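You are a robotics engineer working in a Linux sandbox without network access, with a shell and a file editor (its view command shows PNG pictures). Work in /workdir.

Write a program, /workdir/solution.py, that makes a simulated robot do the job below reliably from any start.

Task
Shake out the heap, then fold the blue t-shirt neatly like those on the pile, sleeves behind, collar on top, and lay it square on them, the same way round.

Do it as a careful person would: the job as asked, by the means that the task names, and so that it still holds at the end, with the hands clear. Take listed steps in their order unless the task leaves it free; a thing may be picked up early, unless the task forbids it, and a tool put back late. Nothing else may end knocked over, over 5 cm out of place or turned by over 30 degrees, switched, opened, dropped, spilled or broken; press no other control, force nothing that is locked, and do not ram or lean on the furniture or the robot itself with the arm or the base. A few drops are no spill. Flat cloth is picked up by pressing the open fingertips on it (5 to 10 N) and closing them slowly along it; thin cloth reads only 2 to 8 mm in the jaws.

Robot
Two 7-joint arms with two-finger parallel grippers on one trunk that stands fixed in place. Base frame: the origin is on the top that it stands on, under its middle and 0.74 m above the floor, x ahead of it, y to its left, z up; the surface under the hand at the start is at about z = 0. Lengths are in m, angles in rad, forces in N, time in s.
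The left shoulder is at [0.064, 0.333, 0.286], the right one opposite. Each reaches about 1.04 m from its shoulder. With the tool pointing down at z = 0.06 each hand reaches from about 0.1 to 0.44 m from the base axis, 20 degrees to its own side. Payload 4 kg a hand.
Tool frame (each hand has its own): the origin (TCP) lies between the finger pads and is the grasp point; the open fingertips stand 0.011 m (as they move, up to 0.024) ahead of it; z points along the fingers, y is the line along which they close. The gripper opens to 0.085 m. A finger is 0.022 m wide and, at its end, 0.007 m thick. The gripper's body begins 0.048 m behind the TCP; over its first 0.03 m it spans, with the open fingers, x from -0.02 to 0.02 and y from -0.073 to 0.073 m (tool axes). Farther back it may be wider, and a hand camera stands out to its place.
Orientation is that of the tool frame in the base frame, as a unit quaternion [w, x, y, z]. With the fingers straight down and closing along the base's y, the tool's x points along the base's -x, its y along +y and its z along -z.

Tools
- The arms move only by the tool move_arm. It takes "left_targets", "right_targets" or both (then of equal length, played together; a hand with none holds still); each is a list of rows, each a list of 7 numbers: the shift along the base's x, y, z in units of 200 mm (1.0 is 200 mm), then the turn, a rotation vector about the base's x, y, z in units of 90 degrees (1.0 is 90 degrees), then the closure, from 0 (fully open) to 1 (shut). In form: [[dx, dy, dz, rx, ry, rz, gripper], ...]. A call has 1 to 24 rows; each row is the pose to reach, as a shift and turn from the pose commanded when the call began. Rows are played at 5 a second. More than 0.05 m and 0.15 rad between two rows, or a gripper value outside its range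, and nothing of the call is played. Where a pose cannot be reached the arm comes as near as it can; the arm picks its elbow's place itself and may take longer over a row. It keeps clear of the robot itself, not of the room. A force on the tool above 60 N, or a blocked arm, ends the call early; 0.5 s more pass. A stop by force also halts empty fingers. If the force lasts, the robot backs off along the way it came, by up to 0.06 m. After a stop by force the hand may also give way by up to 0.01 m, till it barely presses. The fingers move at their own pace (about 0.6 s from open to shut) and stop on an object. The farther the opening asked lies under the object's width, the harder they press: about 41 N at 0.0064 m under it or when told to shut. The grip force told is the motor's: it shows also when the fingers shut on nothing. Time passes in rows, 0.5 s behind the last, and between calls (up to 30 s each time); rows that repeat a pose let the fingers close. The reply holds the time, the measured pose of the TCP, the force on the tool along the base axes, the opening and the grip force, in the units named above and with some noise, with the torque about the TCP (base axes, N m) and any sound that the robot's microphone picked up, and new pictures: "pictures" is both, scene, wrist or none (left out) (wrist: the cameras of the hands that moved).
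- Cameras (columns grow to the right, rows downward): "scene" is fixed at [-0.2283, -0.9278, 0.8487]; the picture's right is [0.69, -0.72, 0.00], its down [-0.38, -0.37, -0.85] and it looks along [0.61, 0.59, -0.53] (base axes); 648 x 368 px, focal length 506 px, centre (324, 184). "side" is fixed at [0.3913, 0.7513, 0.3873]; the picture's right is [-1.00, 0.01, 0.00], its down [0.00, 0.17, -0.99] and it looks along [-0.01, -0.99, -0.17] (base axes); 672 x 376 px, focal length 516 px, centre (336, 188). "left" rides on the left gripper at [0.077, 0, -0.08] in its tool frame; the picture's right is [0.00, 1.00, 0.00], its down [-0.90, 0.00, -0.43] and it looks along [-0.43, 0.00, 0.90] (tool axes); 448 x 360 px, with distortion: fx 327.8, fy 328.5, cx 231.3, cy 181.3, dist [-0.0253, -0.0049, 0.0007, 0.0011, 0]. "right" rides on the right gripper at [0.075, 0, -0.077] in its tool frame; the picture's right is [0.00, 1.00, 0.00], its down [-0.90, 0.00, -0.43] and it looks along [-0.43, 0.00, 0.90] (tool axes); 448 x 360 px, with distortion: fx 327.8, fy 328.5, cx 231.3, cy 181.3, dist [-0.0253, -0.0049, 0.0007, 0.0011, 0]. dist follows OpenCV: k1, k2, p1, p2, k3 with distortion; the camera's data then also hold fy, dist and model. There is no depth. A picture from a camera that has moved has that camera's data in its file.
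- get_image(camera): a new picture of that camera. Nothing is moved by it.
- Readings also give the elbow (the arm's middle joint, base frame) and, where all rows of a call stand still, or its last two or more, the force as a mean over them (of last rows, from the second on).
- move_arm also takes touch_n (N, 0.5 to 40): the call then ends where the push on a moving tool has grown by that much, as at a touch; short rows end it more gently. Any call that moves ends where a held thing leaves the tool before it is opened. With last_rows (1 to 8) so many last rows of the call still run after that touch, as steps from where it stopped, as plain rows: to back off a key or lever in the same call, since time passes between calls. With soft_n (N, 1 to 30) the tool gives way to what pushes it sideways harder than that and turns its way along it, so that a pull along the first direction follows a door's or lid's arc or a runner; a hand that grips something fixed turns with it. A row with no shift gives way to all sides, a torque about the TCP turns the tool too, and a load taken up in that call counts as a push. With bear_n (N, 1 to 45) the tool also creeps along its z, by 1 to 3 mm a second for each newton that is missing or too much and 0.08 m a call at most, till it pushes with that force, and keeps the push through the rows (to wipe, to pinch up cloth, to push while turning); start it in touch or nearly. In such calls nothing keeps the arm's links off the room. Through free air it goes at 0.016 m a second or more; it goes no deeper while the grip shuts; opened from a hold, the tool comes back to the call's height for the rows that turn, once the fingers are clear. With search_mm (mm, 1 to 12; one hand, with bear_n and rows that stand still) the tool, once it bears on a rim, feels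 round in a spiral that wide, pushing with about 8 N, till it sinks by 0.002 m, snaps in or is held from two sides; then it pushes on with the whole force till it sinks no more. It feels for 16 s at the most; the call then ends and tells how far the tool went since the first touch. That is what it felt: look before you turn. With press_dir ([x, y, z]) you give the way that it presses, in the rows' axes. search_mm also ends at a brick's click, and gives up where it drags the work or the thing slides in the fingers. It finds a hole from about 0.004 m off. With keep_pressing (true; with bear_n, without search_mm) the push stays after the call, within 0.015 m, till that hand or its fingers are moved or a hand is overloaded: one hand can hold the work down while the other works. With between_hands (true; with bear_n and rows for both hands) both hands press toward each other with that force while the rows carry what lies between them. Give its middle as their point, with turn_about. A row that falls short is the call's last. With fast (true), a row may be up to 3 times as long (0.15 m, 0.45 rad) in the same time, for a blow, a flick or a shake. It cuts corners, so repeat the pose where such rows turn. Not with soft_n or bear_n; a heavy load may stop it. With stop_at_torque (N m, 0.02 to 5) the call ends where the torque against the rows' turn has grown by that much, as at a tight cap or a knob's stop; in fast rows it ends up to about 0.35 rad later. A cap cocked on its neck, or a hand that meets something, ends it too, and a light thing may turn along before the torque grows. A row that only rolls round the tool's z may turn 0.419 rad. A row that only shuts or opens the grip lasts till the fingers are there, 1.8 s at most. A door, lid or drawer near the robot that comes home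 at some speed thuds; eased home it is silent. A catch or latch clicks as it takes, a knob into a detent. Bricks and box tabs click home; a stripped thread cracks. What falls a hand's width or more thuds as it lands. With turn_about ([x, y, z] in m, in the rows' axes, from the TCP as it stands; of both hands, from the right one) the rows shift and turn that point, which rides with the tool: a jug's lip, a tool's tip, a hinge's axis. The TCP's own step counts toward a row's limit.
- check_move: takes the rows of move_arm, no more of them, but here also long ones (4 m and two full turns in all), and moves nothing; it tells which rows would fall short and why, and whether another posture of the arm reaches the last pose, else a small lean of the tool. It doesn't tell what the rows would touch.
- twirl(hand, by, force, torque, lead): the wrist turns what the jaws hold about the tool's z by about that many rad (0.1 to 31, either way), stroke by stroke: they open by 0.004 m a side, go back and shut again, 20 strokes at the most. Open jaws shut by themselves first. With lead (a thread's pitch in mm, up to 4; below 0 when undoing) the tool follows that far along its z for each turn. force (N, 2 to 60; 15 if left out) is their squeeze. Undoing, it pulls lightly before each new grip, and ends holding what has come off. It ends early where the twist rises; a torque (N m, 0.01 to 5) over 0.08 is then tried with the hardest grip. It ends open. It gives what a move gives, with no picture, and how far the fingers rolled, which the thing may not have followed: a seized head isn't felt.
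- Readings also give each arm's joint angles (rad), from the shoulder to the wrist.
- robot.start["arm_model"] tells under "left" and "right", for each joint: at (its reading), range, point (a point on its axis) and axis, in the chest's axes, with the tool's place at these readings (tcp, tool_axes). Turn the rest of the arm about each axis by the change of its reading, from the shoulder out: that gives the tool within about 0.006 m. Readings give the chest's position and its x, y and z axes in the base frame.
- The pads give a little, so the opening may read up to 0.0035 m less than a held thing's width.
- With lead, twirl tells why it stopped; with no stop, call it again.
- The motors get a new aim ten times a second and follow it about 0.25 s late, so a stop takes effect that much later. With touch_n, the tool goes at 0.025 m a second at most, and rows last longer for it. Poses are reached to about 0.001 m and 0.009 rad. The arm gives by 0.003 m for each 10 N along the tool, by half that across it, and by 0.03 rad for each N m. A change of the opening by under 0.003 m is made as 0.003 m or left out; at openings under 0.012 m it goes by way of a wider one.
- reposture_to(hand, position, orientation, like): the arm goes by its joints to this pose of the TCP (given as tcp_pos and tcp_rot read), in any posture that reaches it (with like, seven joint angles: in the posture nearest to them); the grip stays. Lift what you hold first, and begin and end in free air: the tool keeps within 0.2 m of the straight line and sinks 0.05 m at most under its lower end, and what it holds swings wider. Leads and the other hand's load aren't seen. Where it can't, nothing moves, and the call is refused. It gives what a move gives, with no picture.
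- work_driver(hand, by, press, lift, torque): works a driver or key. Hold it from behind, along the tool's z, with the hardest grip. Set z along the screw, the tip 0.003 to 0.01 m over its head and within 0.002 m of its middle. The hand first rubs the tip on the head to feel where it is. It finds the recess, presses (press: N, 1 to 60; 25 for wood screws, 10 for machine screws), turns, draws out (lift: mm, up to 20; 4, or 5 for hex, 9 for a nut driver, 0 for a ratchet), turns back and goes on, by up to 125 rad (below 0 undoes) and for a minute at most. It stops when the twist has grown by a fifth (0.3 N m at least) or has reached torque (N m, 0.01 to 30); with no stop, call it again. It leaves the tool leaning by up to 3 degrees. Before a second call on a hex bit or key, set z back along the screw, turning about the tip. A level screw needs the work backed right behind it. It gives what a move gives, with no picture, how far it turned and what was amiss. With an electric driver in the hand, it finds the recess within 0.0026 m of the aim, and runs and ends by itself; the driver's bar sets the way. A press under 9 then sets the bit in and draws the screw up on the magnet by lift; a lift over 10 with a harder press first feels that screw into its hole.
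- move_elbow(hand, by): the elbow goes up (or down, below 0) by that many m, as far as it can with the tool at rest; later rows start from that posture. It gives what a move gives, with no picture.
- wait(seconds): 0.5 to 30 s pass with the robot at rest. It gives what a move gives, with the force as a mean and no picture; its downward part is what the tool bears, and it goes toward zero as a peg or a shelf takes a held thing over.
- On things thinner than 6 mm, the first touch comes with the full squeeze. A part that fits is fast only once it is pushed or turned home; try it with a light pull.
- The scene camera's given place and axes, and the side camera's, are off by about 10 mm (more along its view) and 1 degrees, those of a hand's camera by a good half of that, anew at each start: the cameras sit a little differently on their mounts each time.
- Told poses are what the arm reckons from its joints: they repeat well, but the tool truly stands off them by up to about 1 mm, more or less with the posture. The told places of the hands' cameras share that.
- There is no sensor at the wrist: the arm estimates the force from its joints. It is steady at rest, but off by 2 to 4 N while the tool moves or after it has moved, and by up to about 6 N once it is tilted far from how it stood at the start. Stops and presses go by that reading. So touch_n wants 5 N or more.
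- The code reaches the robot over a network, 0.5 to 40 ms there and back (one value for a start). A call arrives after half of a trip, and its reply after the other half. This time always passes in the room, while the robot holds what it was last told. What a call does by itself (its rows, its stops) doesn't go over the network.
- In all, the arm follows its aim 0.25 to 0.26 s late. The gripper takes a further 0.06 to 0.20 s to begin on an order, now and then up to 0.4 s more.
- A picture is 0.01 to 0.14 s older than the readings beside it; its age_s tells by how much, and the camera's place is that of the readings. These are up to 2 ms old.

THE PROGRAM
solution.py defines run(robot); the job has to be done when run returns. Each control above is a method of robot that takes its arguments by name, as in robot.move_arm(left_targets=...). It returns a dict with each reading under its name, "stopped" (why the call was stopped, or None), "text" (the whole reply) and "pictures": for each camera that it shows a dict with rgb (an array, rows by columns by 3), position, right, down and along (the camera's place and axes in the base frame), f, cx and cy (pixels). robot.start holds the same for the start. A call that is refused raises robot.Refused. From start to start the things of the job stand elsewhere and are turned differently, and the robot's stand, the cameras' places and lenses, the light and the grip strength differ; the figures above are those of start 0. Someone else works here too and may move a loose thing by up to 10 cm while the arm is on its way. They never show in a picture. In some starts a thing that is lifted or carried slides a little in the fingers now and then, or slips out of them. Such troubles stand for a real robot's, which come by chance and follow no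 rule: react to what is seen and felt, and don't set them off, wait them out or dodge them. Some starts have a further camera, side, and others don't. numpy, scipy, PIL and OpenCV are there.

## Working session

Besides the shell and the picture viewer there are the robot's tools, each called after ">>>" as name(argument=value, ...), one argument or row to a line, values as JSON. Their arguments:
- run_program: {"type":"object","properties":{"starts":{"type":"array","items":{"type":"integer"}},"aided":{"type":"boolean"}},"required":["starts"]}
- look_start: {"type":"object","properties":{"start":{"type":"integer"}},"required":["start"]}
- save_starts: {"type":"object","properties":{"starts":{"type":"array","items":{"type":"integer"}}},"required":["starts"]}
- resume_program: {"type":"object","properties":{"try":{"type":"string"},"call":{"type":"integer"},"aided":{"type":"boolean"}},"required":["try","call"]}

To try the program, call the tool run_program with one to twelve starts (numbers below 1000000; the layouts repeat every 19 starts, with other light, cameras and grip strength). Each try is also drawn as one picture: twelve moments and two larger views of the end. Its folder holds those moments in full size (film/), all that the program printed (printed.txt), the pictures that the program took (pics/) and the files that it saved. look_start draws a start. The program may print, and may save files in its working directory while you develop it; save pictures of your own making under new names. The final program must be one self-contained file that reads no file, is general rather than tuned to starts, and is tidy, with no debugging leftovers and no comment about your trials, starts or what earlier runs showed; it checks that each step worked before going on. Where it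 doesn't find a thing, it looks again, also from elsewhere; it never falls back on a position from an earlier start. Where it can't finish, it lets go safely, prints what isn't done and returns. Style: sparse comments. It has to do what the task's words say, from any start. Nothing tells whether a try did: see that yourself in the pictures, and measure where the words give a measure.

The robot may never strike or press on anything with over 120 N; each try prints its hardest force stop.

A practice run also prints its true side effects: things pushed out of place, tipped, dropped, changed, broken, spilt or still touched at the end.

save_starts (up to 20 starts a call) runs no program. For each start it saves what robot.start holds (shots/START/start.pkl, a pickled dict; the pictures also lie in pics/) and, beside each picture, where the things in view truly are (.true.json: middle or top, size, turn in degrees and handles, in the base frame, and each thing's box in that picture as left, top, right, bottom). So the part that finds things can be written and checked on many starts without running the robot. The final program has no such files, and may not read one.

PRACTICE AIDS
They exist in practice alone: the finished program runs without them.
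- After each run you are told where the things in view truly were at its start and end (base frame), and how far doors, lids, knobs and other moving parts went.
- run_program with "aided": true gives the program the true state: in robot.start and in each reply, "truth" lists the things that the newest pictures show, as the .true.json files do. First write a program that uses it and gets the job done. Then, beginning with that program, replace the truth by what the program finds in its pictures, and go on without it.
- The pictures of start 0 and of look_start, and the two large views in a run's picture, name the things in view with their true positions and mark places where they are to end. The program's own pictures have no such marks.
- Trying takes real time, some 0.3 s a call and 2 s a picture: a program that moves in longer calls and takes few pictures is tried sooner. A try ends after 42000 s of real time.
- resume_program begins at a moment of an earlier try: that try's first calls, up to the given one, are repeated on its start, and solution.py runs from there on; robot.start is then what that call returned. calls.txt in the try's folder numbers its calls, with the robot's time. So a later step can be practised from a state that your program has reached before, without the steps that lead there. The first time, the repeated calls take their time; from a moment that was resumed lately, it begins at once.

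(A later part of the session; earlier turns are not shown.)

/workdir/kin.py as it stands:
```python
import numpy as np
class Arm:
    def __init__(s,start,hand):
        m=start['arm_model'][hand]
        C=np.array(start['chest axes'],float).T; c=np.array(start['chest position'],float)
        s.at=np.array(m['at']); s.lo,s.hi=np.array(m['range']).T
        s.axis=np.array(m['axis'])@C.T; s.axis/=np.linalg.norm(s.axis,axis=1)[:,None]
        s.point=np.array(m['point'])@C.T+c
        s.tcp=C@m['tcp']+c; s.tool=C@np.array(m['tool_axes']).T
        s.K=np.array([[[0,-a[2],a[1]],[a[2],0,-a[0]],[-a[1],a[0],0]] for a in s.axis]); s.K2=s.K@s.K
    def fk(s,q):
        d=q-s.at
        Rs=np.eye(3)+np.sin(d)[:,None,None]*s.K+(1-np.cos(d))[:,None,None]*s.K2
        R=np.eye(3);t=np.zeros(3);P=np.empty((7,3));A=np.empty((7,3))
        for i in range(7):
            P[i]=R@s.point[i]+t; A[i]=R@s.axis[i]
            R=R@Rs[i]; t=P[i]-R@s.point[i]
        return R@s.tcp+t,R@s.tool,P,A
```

View /workdir/v/a.png

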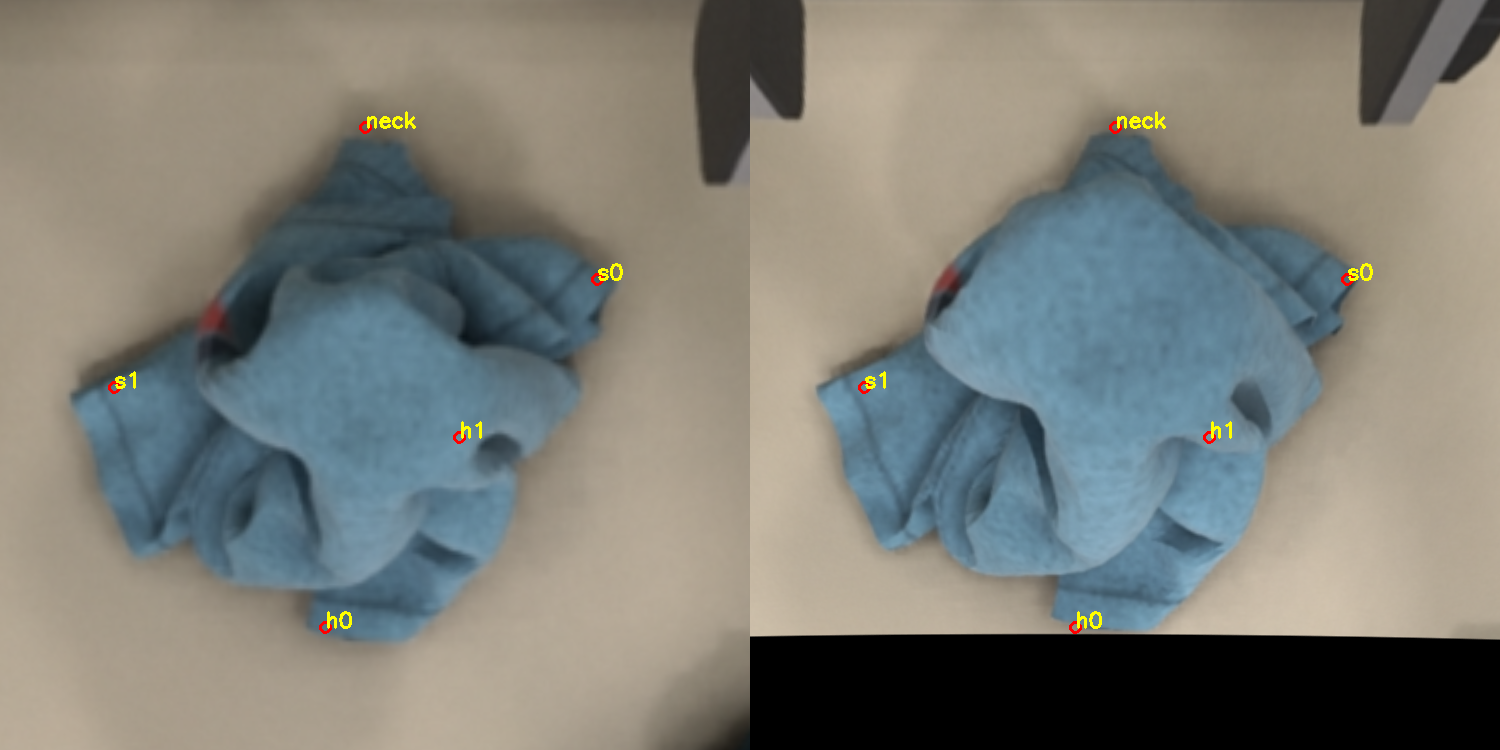

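>>> run_program(
  starts=[0,19,38,57,76,95],
  aided=true,
)

```text
start 0: the program ran to its end; ended at 40 s after 18 calls; force stops 0; side effects: none; picture: runs/005_start0/film.png
truly, at the start (base frame, m): blue t-shirt middle [0.473, -0.26, 0.034], its own corners (two of the hem, then the upper outer ends) [[0.379, -0.24, 0.002], [0.455, -0.294, 0.001], [0.518, -0.349, 0.001], [0.475, -0.156, 0.001]], the middle of its top edge [0.579, -0.256, 0.009], 24% lying open; folded blue t-shirt middle [0.261, -0.486, 0.03], turned -77.0 degrees; folded blue t-shirt middle [0.254, -0.479, 0.01], turned -80.0 degrees
truly, at the end (base frame, m): blue t-shirt middle [0.473, -0.26, 0.034], its own corners (two of the hem, then the upper outer ends) [[0.379, -0.24, 0.002], [0.455, -0.294, 0.001], [0.518, -0.349, 0.001], [0.475, -0.156, 0.001]], the middle of its top edge [0.579, -0.256, 0.009], 24% lying open; folded blue t-shirt middle [0.261, -0.486, 0.03], turned -77.0 degrees; label feeder middle [0.216, 0.42, 0.038], turned -90.0 degrees; folded blue t-shirt middle [0.254, -0.479, 0.01], turned -80.0 degrees
er_force: 0.0
left_joint angles: [0.307, -0.227, 0.176, 1.948, 0.012, 1.403, 0.641]
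left_elbow: [-0.028, 0.364, 0.6959]
right_tcp_pos: [0.4395, -0.4115, 0.3]
right_tcp_rot: [0.025, 0.216, 0.975, -0.048]
right_contact_force: [-1.1, 0.4, 0.6]
right_wrist_torque: [-0.2, -0.12, 0.26]
right_grip_width: 0.0851
right_gripper_force: 0.2
right_joint angles: [0.906, 0.485, 1.555, 1.723, -0.428, 1.34, -2.868]
right_elbow: [0.194, -0.1779, 0.655]
chest position: [-0.0002, -0.0001, 0.2858]
chest axes: [[1.0, 0.0, 0.0], [0.0, 1.0, 0.0], [0.0, 0.0, 1.0]]
time_s: 39.8
left_tcp_pos: [0.2822, 0.3041, 0.3392]
left_tcp_rot: [0.012, 0.925, -0.38, 0.01]
left_contact_force: [-0.7, 0.8, -0.2]
left_wrist_torque: [-0.07, -0.29, -0.21]
left_grip_width: 0.0851
left_gripper_force: 0.0
left_joint angles: [0.307, -0.227, 0.176, 1.948, 0.012, 1.403, 0.641]
left_elbow: [-0.028, 0.364, 0.6959]
right_tcp_pos: [0.4003, -0.4002, 0.3002]
right_tcp_rot: [0.002, 1.0, -0.002, 0.0]
right_contact_force: [-0.7, -0.2, -1.2]
right_wrist_torque: [-0.03, 0.04, -0.04]
right_grip_width: 0.0851
right_gripper_force: 0.0
right_joint angles: [-0.176, 0.112, 0.031, 1.763, 0.0, 1.267, 0.204]
right_elbow: [0.106, -0.344, 0.704]
chest position: [-0.0002, -0.0001, 0.2858]
chest axes: [[1.0, 0.0, 0.0], [0.0, 1.0, 0.0], [0.0, 0.0, 1.0]]
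{'stopped': None, 'text': 'right hand would fall short: row 1 (row 1: joint 6 at its end (1 is at the shoulder); short by 0.162 m and 0.0 rad; no clear posture reaches the last pose from here)', 'right hand would fall short': 'row 1 (row 1: joint 6 at its end (1 is at the shoulder); short by 0.162 m and 0.0 rad; no clear posture reaches the last pose from here)', 'truth': [{'name': 'blue t-shirt', 'centre': [0.473, -0.26, 0.034], 'corners': [[0.518, -0.362, 0.006], [0.581, -0.25, 0.002], [0.473, -0.139, 0.01], [0.374, -0.281, 0.004]], 'top_z': 0.121, 'own_corners': [[0.379, -0.24, 0.002], [0.455, -0.294, 0.001], [0.518, -0.349, 0.001], [0.475, -0.156, 0.001]], 'lies_open': 0.24, 'neck': [0.579, -0.256, 0.009]}, {'name': 'folded blue t-shirt', 'centre': [0.261, -0.486, 0.03], 'size': [0.18, 0.199, 0.02], 'yaw': -77.0, 'tilt': 0, 'foot_top_z': [0.02, 0.041]}, {'name': 'label feeder', 'centre': [0.216, 0.42, 0.038], 'size': [0.12, 0.118, 0.075], 'yaw': -90.0, 'tilt': 0, 'foot_top_z': [0.0, 0.075]}, {'name': 'folded blue t-shirt', 'centre': [0.254, -0.479, 0.01], 'size': [0.18, 0.199, 0.02], 'yaw': -80.0, 'tilt': 0, 'foot_top_z': [-0.002, 0.022]}], 'pictures': {}}
end 1798689688.5289118

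start 19: the program ran to its end; ended at 34 s after 18 calls; force stops 0; side effects: none; picture: runs/005_start19/film.png
truly, at the start (base frame, m): blue t-shirt middle [0.473, -0.26, 0.034], its own corners (two of the hem, then the upper outer ends) [[0.379, -0.24, 0.002], [0.455, -0.294, 0.001], [0.518, -0.349, 0.001], [0.475, -0.155, 0.001]], the middle of its top edge [0.579, -0.256, 0.009], 24% lying open; folded blue t-shirt middle [0.261, -0.486, 0.03], turned -77.0 degrees; folded blue t-shirt middle [0.254, -0.479, 0.01], turned -80.0 degrees
truly, at the end (base frame, m): blue t-shirt middle [0.473, -0.26, 0.034], its own corners (two of the hem, then the upper outer ends) [[0.379, -0.24, 0.002], [0.455, -0.294, 0.001], [0.518, -0.349, 0.001], [0.475, -0.155, 0.001]], the middle of its top edge [0.579, -0.256, 0.009], 24% lying open; folded blue t-shirt middle [0.261, -0.486, 0.03], turned -77.0 degrees; folded blue t-shirt middle [0.254, -0.479, 0.01], turned -80.0 degrees
truly, parts that move: dispatch carton front flap turns from -90 (shut) to 60 (open) degrees: 6 at the start, 6 to 6 on the way, 6 at the end; dispatch carton left flap turns from -90 (shut) to 60 (open) degrees: 7 at the start, 7 to 7 on the way, 7 at the end
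-0.6]
left_wrist_torque: [-0.18, -0.47, -0.05]
left_grip_width: 0.0851
left_gripper_force: 0.1
left_joint angles: [0.593, 0.625, 0.218, 0.717, -0.101, 2.054, 0.281]
left_elbow: [0.268, 0.1961, 0.626]
right_tcp_pos: [0.2533, -0.4644, 0.1977]
right_tcp_rot: [-0.045, 0.448, 0.891, 0.059]
right_contact_force: [0.9, -1.2, 0.2]
right_wrist_torque: [0.21, 0.09, 0.09]
right_grip_width: 0.0851
right_gripper_force: 0.1
right_joint angles: [0.536, 0.176, 1.456, 2.229, -0.281, 1.047, -2.985]
right_elbow: [0.135, -0.2991, 0.6992]
right hand out of reach, approached as far as the arm can: row 1
chest position: [0.0001, 0.0, 0.2858]
chest axes: [[1.0, 0.0, 0.0], [0.0, 1.0, 0.0], [0.0, 0.0, 1.0]]
time_s: 33.6
left_tcp_pos: [0.4765, 0.0979, 0.3998]
left_tcp_rot: [-0.023, 0.929, -0.348, -0.121]
left_contact_force: [-2.9, 1.2, -0.7]
left_wrist_torque: [-0.19, -0.46, -0.06]
left_grip_width: 0.0851
left_gripper_force: 0.0
left_joint angles: [0.593, 0.625, 0.216, 0.717, -0.101, 2.054, 0.281]
left_elbow: [0.268, 0.1961, 0.626]
right_tcp_pos: [0.3998, -0.3999, 0.3002]
right_tcp_rot: [0.001, 1.0, 0.0, 0.002]
right_contact_force: [0.9, 0.2, -0.9]
right_wrist_torque: [-0.05, 0.15, 0.05]
right_grip_width: 0.0851
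right_gripper_force: 0.0
right_joint angles: [-0.216, 0.11, -0.01, 1.766, 0.002, 1.262, 0.204]
right_elbow: [0.1042, -0.345, 0.7042]
chest position: [0.0001, 0.0, 0.2858]
chest axes: [[1.0, 0.0, 0.0], [0.0, 1.0, 0.0], [0.0, 0.0, 1.0]]
{'stopped': None, 'text': 'right hand would fall short: row 1 (row 1: joint 6 at its end (1 is at the shoulder); short by 0.162 m and 0.0 rad; no clear posture reaches the last pose from here)', 'right hand would fall short': 'row 1 (row 1: joint 6 at its end (1 is at the shoulder); short by 0.162 m and 0.0 rad; no clear posture reaches the last pose from here)', 'truth': [{'name': 'blue t-shirt', 'centre': [0.473, -0.26, 0.034], 'corners': [[0.519, -0.362, 0.006], [0.581, -0.25, 0.002], [0.473, -0.139, 0.01], [0.374, -0.281, 0.004]], 'top_z': 0.121, 'own_corners': [[0.379, -0.24, 0.002], [0.455, -0.294, 0.001], [0.518, -0.349, 0.001], [0.475, -0.155, 0.001]], 'lies_open': 0.24, 'neck': [0.579, -0.256, 0.009]}, {'name': 'folded blue t-shirt', 'centre': [0.261, -0.486, 0.03], 'size': [0.18, 0.199, 0.02], 'yaw': -77.0, 'tilt': 0, 'foot_top_z': [0.02, 0.041]}, {'name': 'folded blue t-shirt', 'centre': [0.254, -0.479, 0.01], 'size': [0.18, 0.199, 0.02], 'yaw': -80.0, 'tilt': 0, 'foot_top_z': [-0.002, 0.022]}], 'pictures': {}}
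end 1798689677.9443388

start 38: the program ran to its end; ended at 39 s after 18 calls; force stops 0; side effects: none; picture: runs/005_start38/film.png
truly, at the start (base frame, m): blue t-shirt middle [0.473, -0.26, 0.034], its own corners (two of the hem, then the upper outer ends) [[0.379, -0.24, 0.002], [0.455, -0.294, 0.001], [0.518, -0.349, 0.001], [0.475, -0.155, 0.001]], the middle of its top edge [0.579, -0.256, 0.009], 24% lying open; folded blue t-shirt middle [0.261, -0.486, 0.03], turned -77.0 degrees; folded blue t-shirt middle [0.254, -0.479, 0.01], turned -80.0 degrees
truly, at the end (base frame, m): blue t-shirt middle [0.473, -0.26, 0.034], its own corners (two of the hem, then the upper outer ends) [[0.379, -0.24, 0.002], [0.455, -0.294, 0.001], [0.518, -0.349, 0.001], [0.475, -0.155, 0.001]], the middle of its top edge [0.579, -0.256, 0.009], 24% lying open; folded blue t-shirt middle [0.261, -0.486, 0.03], turned -77.0 degrees; folded blue t-shirt middle [0.254, -0.479, 0.01], turned -80.0 degrees
2, 0.0, -0.18]
left_grip_width: 0.0851
left_gripper_force: 0.0
left_joint angles: [0.15, 0.62, -0.271, 0.892, 0.03, 1.812, 2.613]
left_elbow: [0.3011, 0.2989, 0.6289]
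right_tcp_pos: [0.4448, -0.2502, 0.2731]
right_tcp_rot: [-0.12, -0.479, 0.867, 0.066]
right_contact_force: [3.5, 0.9, -0.6]
right_wrist_torque: [-0.24, 0.48, -0.17]
right_grip_width: 0.0851
right_gripper_force: 0.0
right_joint angles: [0.483, 0.454, 0.487, 1.463, -0.208, 1.555, -2.108]
right_elbow: [0.2292, -0.249, 0.6629]
right hand out of reach, approached as far as the arm can: row 1
chest position: [0.0001, 0.0, 0.2859]
chest axes: [[1.0, 0.0, 0.0], [0.0, 1.0, 0.0], [0.0, 0.0, 1.0]]
stops so far: 1
time_s: 38.6
left_tcp_pos: [0.5307, 0.166, 0.3506]
left_tcp_rot: [-0.101, -0.075, 0.992, -0.02]
left_contact_force: [1.1, 0.7, 0.1]
left_wrist_torque: [-0.25, -0.01, -0.18]
left_grip_width: 0.0851
left_gripper_force: 0.1
left_joint angles: [0.15, 0.62, -0.271, 0.892, 0.031, 1.812, 2.613]
left_elbow: [0.3011, 0.2989, 0.6289]
right_tcp_pos: [0.3996, -0.3998, 0.2997]
right_tcp_rot: [0.001, 1.0, 0.001, 0.002]
right_contact_force: [3.1, -1.5, -2.4]
right_wrist_torque: [0.29, 0.53, -0.08]
right_grip_width: 0.0851
right_gripper_force: 0.2
right_joint angles: [-0.183, 0.108, 0.024, 1.768, -0.002, 1.26, 0.209]
right_elbow: [0.104, -0.3439, 0.704]
chest position: [0.0001, 0.0, 0.2859]
chest axes: [[1.0, 0.0, 0.0], [0.0, 1.0, 0.0], [0.0, 0.0, 1.0]]
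stops so far: 1
{'stopped': None, 'text': 'right hand would fall short: row 1 (row 1: joint 6 at its end (1 is at the shoulder); short by 0.162 m and 0.0 rad; no clear posture reaches the last pose from here)', 'right hand would fall short': 'row 1 (row 1: joint 6 at its end (1 is at the shoulder); short by 0.162 m and 0.0 rad; no clear posture reaches the last pose from here)', 'truth': [{'name': 'blue t-shirt', 'centre': [0.473, -0.26, 0.034], 'corners': [[0.519, -0.362, 0.006], [0.581, -0.25, 0.002], [0.473, -0.139, 0.01], [0.374, -0.281, 0.004]], 'top_z': 0.121, 'own_corners': [[0.379, -0.24, 0.002], [0.455, -0.294, 0.001], [0.518, -0.349, 0.001], [0.475, -0.155, 0.001]], 'lies_open': 0.24, 'neck': [0.579, -0.256, 0.009]}, {'name': 'folded blue t-shirt', 'centre': [0.261, -0.486, 0.03], 'size': [0.18, 0.199, 0.02], 'yaw': -77.0, 'tilt': 0, 'foot_top_z': [0.02, 0.041]}, {'name': 'folded blue t-shirt', 'centre': [0.254, -0.479, 0.01], 'size': [0.18, 0.199, 0.02], 'yaw': -80.0, 'tilt': 0, 'foot_top_z': [-0.002, 0.022]}], 'pictures': {}}
end 1798689682.7211056

start 57: the program ran to its end; ended at 41 s after 18 calls; force stops 0; side effects: none; picture: runs/005_start57/film.png
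truly, at the start (base frame, m): blue t-shirt middle [0.473, -0.26, 0.034], its own corners (two of the hem, then the upper outer ends) [[0.379, -0.24, 0.002], [0.455, -0.294, 0.001], [0.518, -0.349, 0.001], [0.475, -0.156, 0.001]], the middle of its top edge [0.579, -0.256, 0.009], 24% lying open; folded blue t-shirt middle [0.261, -0.486, 0.03], turned -77.0 degrees; folded blue t-shirt middle [0.254, -0.479, 0.01], turned -80.0 degrees
truly, at the end (base frame, m): blue t-shirt middle [0.473, -0.26, 0.034], its own corners (two of the hem, then the upper outer ends) [[0.379, -0.24, 0.002], [0.455, -0.294, 0.001], [0.518, -0.349, 0.001], [0.475, -0.156, 0.001]], the middle of its top edge [0.579, -0.256, 0.009], 24% lying open; folded blue t-shirt middle [0.261, -0.486, 0.03], turned -77.0 degrees; folded blue t-shirt middle [0.254, -0.479, 0.01], turned -80.0 degrees; label feeder middle [0.216, 0.42, 0.038], turned -90.0 degrees
pper_force: 0.1
left_joint angles: [0.764, 0.0, 0.175, 1.937, 0.197, 1.098, -1.089]
left_elbow: [0.065, 0.3329, 0.707]
right_tcp_pos: [0.5014, -0.1706, 0.1427]
right_tcp_rot: [-0.021, -0.468, 0.881, -0.069]
right_contact_force: [0.1, -0.5, 0.1]
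right_wrist_torque: [0.12, 0.01, -0.09]
right_grip_width: 0.0853
right_gripper_force: 0.0
right_joint angles: [0.756, 0.604, 0.496, 1.662, -0.159, 0.963, -2.405]
right_elbow: [0.24, -0.169, 0.6301]
chest position: [-0.0001, 0.0002, 0.2859]
chest axes: [[1.0, 0.0, 0.0], [0.0, 1.0, 0.0], [0.0, 0.0, 1.0]]
time_s: 41.3
left_tcp_pos: [0.3641, 0.1903, 0.2908]
left_tcp_rot: [-0.021, 0.973, 0.207, 0.102]
left_contact_force: [0.2, 1.5, 0.9]
left_wrist_torque: [-0.36, -0.12, -0.1]
left_grip_width: 0.0853
left_gripper_force: 0.0
left_joint angles: [0.763, 0.002, 0.175, 1.937, 0.197, 1.098, -1.089]
left_elbow: [0.065, 0.3329, 0.707]
right_tcp_pos: [0.4001, -0.3994, 0.3003]
right_tcp_rot: [-0.003, 1.0, -0.002, 0.0]
right_contact_force: [0.3, 0.1, 0.4]
right_wrist_torque: [0.08, -0.02, -0.06]
right_grip_width: 0.0853
right_gripper_force: 0.0
right_joint angles: [-0.178, 0.112, 0.035, 1.763, -0.009, 1.269, 0.213]
right_elbow: [0.106, -0.344, 0.704]
chest position: [-0.0001, 0.0002, 0.2859]
chest axes: [[1.0, 0.0, 0.0], [0.0, 1.0, 0.0], [0.0, 0.0, 1.0]]
{'stopped': None, 'text': 'right hand would fall short: row 1 (row 1: joint 6 at its end (1 is at the shoulder); short by 0.162 m and 0.0 rad; no clear posture reaches the last pose from here)', 'right hand would fall short': 'row 1 (row 1: joint 6 at its end (1 is at the shoulder); short by 0.162 m and 0.0 rad; no clear posture reaches the last pose from here)', 'truth': [{'name': 'blue t-shirt', 'centre': [0.473, -0.26, 0.034], 'corners': [[0.518, -0.362, 0.007], [0.581, -0.25, 0.002], [0.473, -0.139, 0.01], [0.374, -0.281, 0.004]], 'top_z': 0.121, 'own_corners': [[0.379, -0.24, 0.002], [0.455, -0.294, 0.001], [0.518, -0.349, 0.001], [0.475, -0.156, 0.001]], 'lies_open': 0.24, 'neck': [0.579, -0.256, 0.009]}, {'name': 'folded blue t-shirt',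 'centre': [0.261, -0.486, 0.03], 'size': [0.18, 0.199, 0.02], 'yaw': -77.0, 'tilt': 0, 'foot_top_z': [0.02, 0.041]}, {'name': 'folded blue t-shirt', 'centre': [0.254, -0.479, 0.01], 'size': [0.18, 0.199, 0.02], 'yaw': -80.0, 'tilt': 0, 'foot_top_z': [-0.002, 0.022]}, {'name': 'label feeder', 'centre': [0.216, 0.42, 0.038], 'size': [0.12, 0.118, 0.075], 'yaw': -90.0, 'tilt': 0, 'foot_top_z': [0.0, 0.075]}], 'pictures': {}}
end 1798689708.594664

start 76: the program ran to its end; ended at 34 s after 18 calls; force stops 0; side effects: none; picture: runs/005_start76/film.png
truly, at the start (base frame, m): blue t-shirt middle [0.473, -0.26, 0.034], its own corners (two of the hem, then the upper outer ends) [[0.379, -0.24, 0.002], [0.455, -0.294, 0.001], [0.518, -0.349, 0.001], [0.475, -0.156, 0.001]], the middle of its top edge [0.579, -0.256, 0.009], 24% lying open; folded blue t-shirt middle [0.261, -0.486, 0.03], turned -77.0 degrees; folded blue t-shirt middle [0.254, -0.479, 0.01], turned -80.0 degrees
truly, at the end (base frame, m): blue t-shirt middle [0.473, -0.26, 0.034], its own corners (two of the hem, then the upper outer ends) [[0.379, -0.24, 0.002], [0.455, -0.294, 0.001], [0.518, -0.349, 0.001], [0.475, -0.156, 0.001]], the middle of its top edge [0.579, -0.256, 0.009], 24% lying open; folded blue t-shirt middle [0.261, -0.486, 0.03], turned -77.0 degrees; folded blue t-shirt middle [0.254, -0.479, 0.01], turned -80.0 degrees
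wrist_torque: [-0.08, -0.35, -0.2]
left_grip_width: 0.0851
left_gripper_force: 0.0
left_joint angles: [0.223, 0.253, -0.389, 1.787, 0.056, 1.108, 1.588]
left_elbow: [0.1619, 0.313, 0.6938]
right_tcp_pos: [0.4192, -0.2888, 0.3127]
right_tcp_rot: [-0.015, 0.429, 0.871, -0.238]
right_contact_force: [-0.2, -1.5, -1.4]
right_wrist_torque: [0.09, 0.19, 0.01]
right_grip_width: 0.0851
right_gripper_force: 0.1
right_joint angles: [0.997, 1.267, 2.208, 1.492, -0.716, 2.044, -3.07]
right_elbow: [0.2919, -0.0, 0.4072]
right hand out of reach, approached as far as the arm can: row 1
chest position: [-0.0001, 0.0001, 0.2857]
chest axes: [[1.0, 0.0, 0.0], [0.0, 1.0, 0.0], [0.0, 0.0, 1.0]]
time_s: 33.6
left_tcp_pos: [0.379, 0.1232, 0.2484]
left_tcp_rot: [-0.017, -0.448, 0.894, -0.016]
left_contact_force: [-0.5, 0.2, 0.9]
left_wrist_torque: [-0.12, -0.32, -0.19]
left_grip_width: 0.0851
left_gripper_force: 0.0
left_joint angles: [0.223, 0.253, -0.389, 1.787, 0.056, 1.108, 1.588]
left_elbow: [0.1619, 0.313, 0.6938]
right_tcp_pos: [0.4007, -0.4004, 0.2998]
right_tcp_rot: [-0.002, 1.0, 0.002, -0.001]
right_contact_force: [0.6, -0.2, -1.9]
right_wrist_torque: [-0.05, 0.19, 0.1]
right_grip_width: 0.0851
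right_gripper_force: 0.1
right_joint angles: [-0.201, 0.115, 0.01, 1.761, -0.005, 1.269, 0.215]
right_elbow: [0.1061, -0.345, 0.7038]
chest position: [-0.0001, 0.0001, 0.2857]
chest axes: [[1.0, 0.0, 0.0], [0.0, 1.0, 0.0], [0.0, 0.0, 1.0]]
{'stopped': None, 'text': 'right hand would fall short: row 1 (row 1: joint 6 at its end (1 is at the shoulder); short by 0.162 m and 0.0 rad; no clear posture reaches the last pose from here)', 'right hand would fall short': 'row 1 (row 1: joint 6 at its end (1 is at the shoulder); short by 0.162 m and 0.0 rad; no clear posture reaches the last pose from here)', 'truth': [{'name': 'blue t-shirt', 'centre': [0.473, -0.26, 0.034], 'corners': [[0.518, -0.362, 0.006], [0.581, -0.25, 0.002], [0.473, -0.139, 0.01], [0.374, -0.281, 0.004]], 'top_z': 0.121, 'own_corners': [[0.379, -0.24, 0.002], [0.455, -0.294, 0.001], [0.518, -0.349, 0.001], [0.475, -0.156, 0.001]], 'lies_open': 0.24, 'neck': [0.579, -0.256, 0.009]}, {'name': 'folded blue t-shirt', 'centre': [0.261, -0.486, 0.03], 'size': [0.18, 0.199, 0.02], 'yaw': -77.0, 'tilt': 0, 'foot_top_z': [0.02, 0.041]}, {'name': 'folded blue t-shirt', 'centre': [0.254, -0.479, 0.01], 'size': [0.18, 0.199, 0.02], 'yaw': -80.0, 'tilt': 0, 'foot_top_z': [-0.002, 0.022]}], 'pictures': {}}
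end 1798689670.770662

start 95: the program ran to its end; ended at 37 s after 18 calls; force stops 0; side effects: none; picture: runs/005_start95/film.png
truly, at the start (base frame, m): blue t-shirt middle [0.473, -0.26, 0.034], its own corners (two of the hem, then the upper outer ends) [[0.379, -0.24, 0.002], [0.455, -0.294, 0.001], [0.518, -0.349, 0.001], [0.475, -0.156, 0.001]], the middle of its top edge [0.579, -0.256, 0.009], 24% lying open; folded blue t-shirt middle [0.261, -0.486, 0.03], turned -77.0 degrees; folded blue t-shirt middle [0.254, -0.479, 0.01], turned -80.0 degrees
truly, at the end (base frame, m): blue t-shirt middle [0.473, -0.26, 0.034], its own corners (two of the hem, then the upper outer ends) [[0.379, -0.24, 0.002], [0.455, -0.294, 0.001], [0.518, -0.349, 0.001], [0.475, -0.156, 0.001]], the middle of its top edge [0.579, -0.256, 0.009], 24% lying open; folded blue t-shirt middle [0.261, -0.486, 0.03], turned -77.0 degrees; folded blue t-shirt middle [0.254, -0.479, 0.01], turned -80.0 degrees
p_rot: [0.021, -0.425, 0.902, -0.068]
left_contact_force: [0.9, 1.2, 0.9]
left_wrist_torque: [-0.23, 0.18, 0.02]
left_grip_width: 0.0851
left_gripper_force: 0.0
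left_joint angles: [0.33, 0.093, -0.243, 1.211, -0.014, 1.702, 1.688]
left_elbow: [0.097, 0.323, 0.7051]
right_tcp_pos: [0.3572, -0.1691, 0.1672]
right_tcp_rot: [0.035, -0.293, 0.955, 0.006]
right_contact_force: [1.4, 2.0, 0.3]
right_wrist_torque: [-0.25, 0.35, 0.1]
right_grip_width: 0.0851
right_gripper_force: 0.1
right_joint angles: [1.546, 0.661, 1.59, 2.157, -0.808, 1.087, -2.094]
right_elbow: [0.0781, -0.0669, 0.614]
chest position: [-0.0002, 0.0001, 0.2856]
chest axes: [[1.0, 0.0, 0.0], [0.0, 1.0, 0.0], [0.0, 0.0, 1.0]]
time_s: 37.2
left_tcp_pos: [0.3794, 0.1227, 0.4823]
left_tcp_rot: [0.021, -0.425, 0.902, -0.068]
left_contact_force: [1.0, 1.1, 1.0]
left_wrist_torque: [-0.22, 0.18, 0.01]
left_grip_width: 0.0851
left_gripper_force: 0.1
left_joint angles: [0.33, 0.093, -0.243, 1.211, -0.014, 1.702, 1.686]
left_elbow: [0.097, 0.323, 0.7051]
right_tcp_pos: [0.4003, -0.3997, 0.2999]
right_tcp_rot: [0.0, 1.0, 0.0, 0.003]
right_contact_force: [1.3, 2.8, 1.1]
right_wrist_torque: [-0.35, 0.21, 0.05]
right_grip_width: 0.0851
right_gripper_force: 0.1
right_joint angles: [-0.175, 0.108, 0.037, 1.768, -0.005, 1.26, 0.211]
right_elbow: [0.104, -0.3431, 0.7041]
chest position: [-0.0002, 0.0001, 0.2856]
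chest axes: [[1.0, 0.0, 0.0], [0.0, 1.0, 0.0], [0.0, 0.0, 1.0]]
{'stopped': None, 'text': 'right hand would fall short: row 1 (row 1: joint 6 at its end (1 is at the shoulder); short by 0.162 m and 0.0 rad; no clear posture reaches the last pose from here)', 'right hand would fall short': 'row 1 (row 1: joint 6 at its end (1 is at the shoulder); short by 0.162 m and 0.0 rad; no clear posture reaches the last pose from here)', 'truth': [{'name': 'blue t-shirt', 'centre': [0.473, -0.26, 0.034], 'corners': [[0.518, -0.362, 0.006], [0.581, -0.25, 0.002], [0.473, -0.139, 0.01], [0.374, -0.281, 0.004]], 'top_z': 0.121, 'own_corners': [[0.379, -0.24, 0.002], [0.455, -0.294, 0.001], [0.518, -0.349, 0.001], [0.475, -0.156, 0.001]], 'lies_open': 0.24, 'neck': [0.579, -0.256, 0.009]}, {'name': 'folded blue t-shirt', 'centre': [0.261, -0.486, 0.03], 'size': [0.18, 0.199, 0.02], 'yaw': -77.0, 'tilt': 0, 'foot_top_z': [0.02, 0.041]}, {'name': 'folded blue t-shirt', 'centre': [0.254, -0.479, 0.01], 'size': [0.18, 0.199, 0.02], 'yaw': -80.0, 'tilt': 0, 'foot_top_z': [-0.002, 0.022]}], 'pictures': {}}
end 1798689681.0353515
```

```bash
cd /workdir; for d in runs/005*; do grep -hE '^(begin|end)' $d/printed.txt | tr '\n' ' '; echo; done; head -20 load.txt | cut -d' ' -f1 | tr '\n' ' '
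cat > t2.py <<'E'
from kin import *
import pickle,glob
from scipy.spatial.transform import Rotation as Rot
np.set_printoptions(precision=2,suppress=True,linewidth=190)
st=pickle.load(open('shots/0/start.pkl','rb'))
arms={h:Arm(st,h) for h in('left','right')}
def track(a,q,p0,R0,p1,R1,n=30):
    d=Rot.from_matrix(R1@R0.T).as_rotvec()
    for t in np.arange(1,n+1)/n:
        P=p0+(p1-p0)*t; R=Rot.from_rotvec(d*t).as_matrix()@R0
        for _ in range(2):
            p,r,pts,ax=a.fk(q)
            J=np.vstack([np.cross(ax,p-pts).T,ax.T]); e=np.r_[P-p,Rot.from_matrix(R@r.T).as_rotvec()]
            q=q+J.T@np.linalg.solve(J@J.T+1e-4*np.eye(6),e)
    return q
if __name__=='__main__':
  for f in sorted(glob.glob('runs/005*/rec.pkl'))[:2]:
    for h in arms:
        print(f,h)
        for p0,p1,r0,r1 in pickle.load(open(f,'rb')):
            q0=np.array(r0[h+'_joint angles']);q1=np.array(r1[h+'_joint angles'])
            q=track(arms[h],q0,*p0[h],*p1[h])
            print(q1,q-q1,'%.3f'%np.linalg.norm(arms[h].fk(q)[2][3]-r1[h+'_elbow']),'%.1f'%(r1['time_s']-r0['time_s']),'%.3f %.2f'%(np.linalg.norm(p0[h][0]-p1[h][0]),Rot.from_matrix(p0[h][1]@p1[h][1].T).magnitude()))
E
python3 t2.py
```

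```text
begin 1798689591.4381738 end 1798689688.5289118 
begin 1798689590.6898408 end 1798689677.9443388 
begin 1798689590.691897 end 1798689682.7211056 
begin 1798689591.4218788 end 1798689708.594664 
begin 1798689591.2855449 end 1798689670.770662 
begin 1798689590.7425423 end 1798689681.0353515 
0.06 0.05 0.04 0.03 0.03 0.02 0.02 0.02 0.01 0.01 0.01 0.01 0.01 0.00 0.00 0.00 0.00 0.00 runs/005_start0/rec.pkl left
[ 0.83 -0.03  0.24  1.57  0.    1.6   2.07] [ 0.03 -0.    0.03  0.    0.    0.   -0.  ] 0.001 4.1 0.276 0.47
[ 0.59 -0.07  0.44  1.57  0.05  1.64  1.61] [ 0.01  0.    0.01 -0.    0.01  0.   -0.  ] 0.001 2.7 0.154 0.92
[ 0.62 -0.08  0.35  1.67  0.03  1.54  1.14] [ 0.01  0.01 -0.02  0.02 -0.01 -0.03 -0.12] 0.003 2.0 0.069 0.43
[ 0.36  0.18  0.58  1.51 -0.2   1.46  1.47] [ 0.   -0.01 -0.03  0.04  0.   -0.04 -0.11] 0.004 2.1 0.142 0.20
[ 0.39  0.17  0.46  1.29 -0.07  1.7   1.93] [ 0.04 -0.01  0.02  0.03 -0.01 -0.03 -0.1 ] 0.004 1.5 0.074 0.64
[0.85 0.09 0.09 1.76 0.08 1.34 1.08] [ 0.1   0.05 -0.    0.01 -0.01 -0.05 -0.19] 0.023 2.7 0.299 0.10
[0.73 0.13 0.29 1.6  0.01 1.42 1.39] [-0.25  0.14 -0.01 -0.24 -0.09  0.09  0.1 ] 0.060 1.3 0.227 0.13
[0.74 0.14 0.28 1.65 0.03 1.38 1.35] [ 0.01  0.15  0.08  0.1   0.01 -0.21 -0.1 ] 0.063 0.7 0.129 0.14
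[ 0.64  0.13  0.31  1.54 -0.03  1.47  1.69] [-0.23  0.14 -0.01 -0.07 -0.05 -0.06  0.37] 0.059 0.9 0.117 0.52
[ 0.42  0.15  0.32  1.39 -0.15  1.87  2.58] [-0.2   0.17 -0.01 -0.11 -0.   -0.03  0.34] 0.071 2.0 0.093 0.73
[ 0.53 -0.18  0.16  2.    0.04  1.31  2.31] [-0.14  0.16  0.16 -0.04 -0.04 -0.12  0.46] 0.070 1.5 0.127 0.29
[ 0.67  0.09 -0.14  1.35  0.1   1.75  1.07] [ 0.03  0.03  0.33  0.07 -0.04 -0.13  0.43] 0.014 1.7 0.198 0.82
[ 0.71  0.42 -0.16  1.2   0.07  1.54  1.  ] [-0.13  0.03  0.09  0.05 -0.04 -0.09  0.35] 0.026 1.8 0.174 0.08
[ 0.31 -0.23  0.18  1.95  0.01  1.4   0.64] [-0.22  0.18  0.04 -0.04 -0.04 -0.14  0.42] 0.076 2.8 0.338 1.09
runs/005_start0/rec.pkl right
[ 1.21  0.48  1.78  1.45 -0.48  1.78 -3.06] [-0.85 -0.38 -1.51 -0.02  0.46 -0.17 -0.58] 0.184 4.1 0.274 0.41
[ 1.7   0.74  2.15  1.66 -0.64  1.78 -3.06] [ 0.07 -0.08 -0.06  0.    0.06 -0.07 -0.1 ] 0.036 2.7 0.151 0.14
[ 1.41  1.    2.34  1.74 -0.78  2.05 -3.06] [ 0.11 -0.15 -0.16  0.02  0.08 -0.18 -0.34] 0.074 2.0 0.043 0.58
[ 1.23  1.2   2.45  2.   -0.76  2.   -3.06] [ 0.01 -0.03 -0.05  0.02  0.01 -0.05 -0.19] 0.015 2.1 0.095 0.40
[ 1.16  1.11  2.34  1.96 -0.8   1.97 -2.94] [-0.06  0.03  0.    0.01 -0.    0.04 -0.11] 0.026 1.5 0.027 0.15
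[ 1.2   1.02  2.26  1.55 -0.93  1.87 -2.94] [-0.09  0.07  0.07  0.   -0.06  0.11 -0.09] 0.044 2.7 0.150 0.47
[ 1.05  1.09  2.4   1.62 -0.92  2.05 -3.06] [-0.2  -0.07 -0.    0.18  0.19  0.04 -0.49] 0.079 1.3 0.150 1.12
[ 1.05  1.09  2.4   1.62 -0.92  2.05 -3.06] [-0.4  -0.06  0.04 -0.99 -0.83  0.7  -2.75] 0.151 0.7 0.243 1.09
[ 1.01  1.19  2.47  1.75 -0.96  2.05 -3.06] [-0.5   0.28  0.44 -0.24 -0.42  0.86 -2.36] 0.232 0.9 0.139 0.67
[ 1.07  0.78  2.7   1.88 -0.75  1.68 -2.71] [-0.54  0.29  0.06 -0.15 -0.12  0.7  -2.16] 0.214 2.0 0.212 0.26
[ 1.39  1.11  2.79  1.91 -0.55  2.05 -2.96] [-0.5   0.2   0.13 -0.13  0.1   0.58 -1.88] 0.212 1.5 0.220 0.26
[ 1.3   0.9   2.84  1.86 -0.63  1.83 -2.85] [-0.72  0.25  0.18 -0.14  0.04  0.77 -1.77] 0.270 1.7 0.127 0.21
[ 1.59  1.    2.57  2.15 -0.71  1.74 -2.41] [-0.63  0.46  0.2  -0.25 -0.03  0.83 -1.96] 0.305 1.8 0.177 0.81
[ 0.83  0.85  1.94  1.72 -0.77  1.63 -2.47] [-0.42  0.63  0.64 -0.3  -0.44  0.97 -2.18] 0.299 2.8 0.224 0.28
runs/005_start19/rec.pkl left
[ 0.51  0.29  0.3   1.58 -0.09  1.29  2.65] [ 0.01  0.    0.01 -0.   -0.    0.   -0.  ] 0.002 2.3 0.297 0.30
[ 0.52  0.24  0.3   1.61 -0.07  1.3   2.63] [ 0.01 -0.13  0.01  0.09  0.02  0.06 -0.02] 0.055 0.8 0.081 0.04
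[ 0.81  0.33  0.34  1.56 -0.09  1.28  1.62] [-0.02 -0.15 -0.09  0.12  0.04  0.02 -0.08] 0.064 1.8 0.115 0.76
[0.62 0.39 0.5  1.7  0.04 1.04 1.8 ] [ 0.01 -0.16 -0.    0.13  0.06  0.01 -0.04] 0.066 1.6 0.198 0.23
[ 0.69  0.45  0.26  1.35 -0.06  1.34  2.09] [ 0.08 -0.09  0.03  0.04 -0.04  0.08  0.05] 0.041 1.6 0.232 0.70
[ 0.59  0.35  0.26  1.61 -0.03  1.15  2.27] [-0.2  -0.23  0.07  0.42  0.   -0.2   0.53] 0.097 1.1 0.253 0.21
[ 0.66  0.34  0.49  1.36 -0.14  1.5   1.33] [-0.28 -0.28 -0.09  0.43  0.11 -0.21  0.45] 0.122 2.1 0.089 1.10
[ 0.83  0.45  0.56  0.91 -0.01  1.94  1.04] [-0.06 -0.38 -0.2   0.48  0.26 -0.13  0.14] 0.160 1.1 0.151 0.35
[ 0.81  0.46  0.58  0.97 -0.07  1.86  0.94] [-0.08 -0.2   0.18  0.7  -0.12 -0.58 -0.11] 0.085 0.8 0.175 0.83
[ 0.85  0.44  0.67  0.85 -0.08  2.05  0.92] [-0.02 -0.36  0.09  0.52  0.12 -0.17 -0.42] 0.149 0.9 0.187 0.28
[ 0.95  0.46  0.73  0.86 -0.16  2.02  0.43] [ 0.18 -0.53 -0.04  0.68  0.2  -0.37 -1.11] 0.217 1.1 0.095 0.83
[ 0.89  0.5   0.76  1.   -0.17  1.83  0.41] [ 0.41 -0.49  0.28  0.66  0.19 -0.39 -1.03] 0.201 1.4 0.076 0.12
[ 1.19  0.41  0.72  1.17 -0.14  1.78  0.27] [ 0.28 -0.53  0.02  0.63  0.22 -0.35 -1.23] 0.217 2.7 0.129 0.15
[ 0.59  0.62  0.21  0.72 -0.1   2.05  0.28] [ 0.12 -0.08  0.85  0.46 -0.41 -0.1  -0.41] 0.037 1.8 0.184 0.33
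runs/005_start19/rec.pkl right
[ 1.21  0.74  2.18  1.46 -0.67  2.05 -3.06] [-0.07 -0.7  -1.3  -0.03  0.65 -0.36 -1.11] 0.291 2.3 0.286 0.76
[ 1.21  0.74  2.17  1.46 -0.68  2.05 -3.06] [-0.16  0.23 -0.02 -0.21 -0.39  0.19 -0.78] 0.110 0.8 0.116 0.49
[ 1.55  0.85  2.75  1.97 -0.32  1.94 -2.91] [-0.15  0.22 -0.2  -0.09 -0.31  0.2  -0.73] 0.106 1.8 0.196 0.29
[ 1.04  0.56  2.27  1.84 -0.53  1.87 -3.06] [-0.21  0.46  0.07 -0.03 -0.34  0.4  -0.47] 0.199 1.6 0.133 0.31
[ 1.28  0.98  2.62  2.16 -0.46  1.89 -3.06] [ 0.05  0.37 -0.11 -0.08 -0.32  0.3  -0.91] 0.157 1.6 0.171 0.32
[ 1.14  0.94  2.61  1.98 -0.51  2.05 -3.06] [-0.4   0.2   0.16 -0.57 -0.7   0.75 -1.08] 0.165 1.1 0.226 0.23
[ 0.29  1.27  2.51  2.21 -0.61  1.97 -3.06] [ 0.11  0.1   0.27 -0.43 -0.14  0.64 -1.07] 0.062 2.1 0.193 0.88
[ 0.11  1.33  2.52  2.38 -0.66  1.95 -3.06] [ 0.07  0.24  0.48 -0.16  0.18  0.65 -1.01] 0.101 1.1 0.106 0.56
[ 0.11  1.33  2.52  2.38 -0.66  1.95 -3.06] [ 0.63  0.12  0.64 -0.39  0.69  0.66 -1.16] 0.261 0.8 0.227 0.19
[ 0.04  1.33  2.44  2.15 -0.76  2.05 -3.06] [ 0.19 -0.09  0.55 -0.69  0.48  0.7  -0.6 ] 0.086 0.9 0.216 0.42
[ 0.19  1.36  2.43  2.4  -0.76  1.95 -2.87] [ 0.46  0.15  0.55 -0.53  0.33  0.79 -0.89] 0.197 1.1 0.178 0.44
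[-0.09  1.21  1.75  2.19 -1.15  1.75 -2.52] [ 0.54  0.32  0.9  -0.08  0.32  0.87 -0.81] 0.252 1.4 0.123 0.55
[ 0.78  0.62  2.29  2.38 -0.48  1.27 -2.46] [ 0.46  0.54  0.3  -0.51 -0.19  0.99 -1.08] 0.267 2.7 0.179 0.62
[ 0.53  0.55  1.8   2.23 -0.57  1.28 -2.5 ] [ 0.3   0.68  0.62 -0.48 -0.38  1.18 -0.66] 0.294 1.8 0.105 0.35
```

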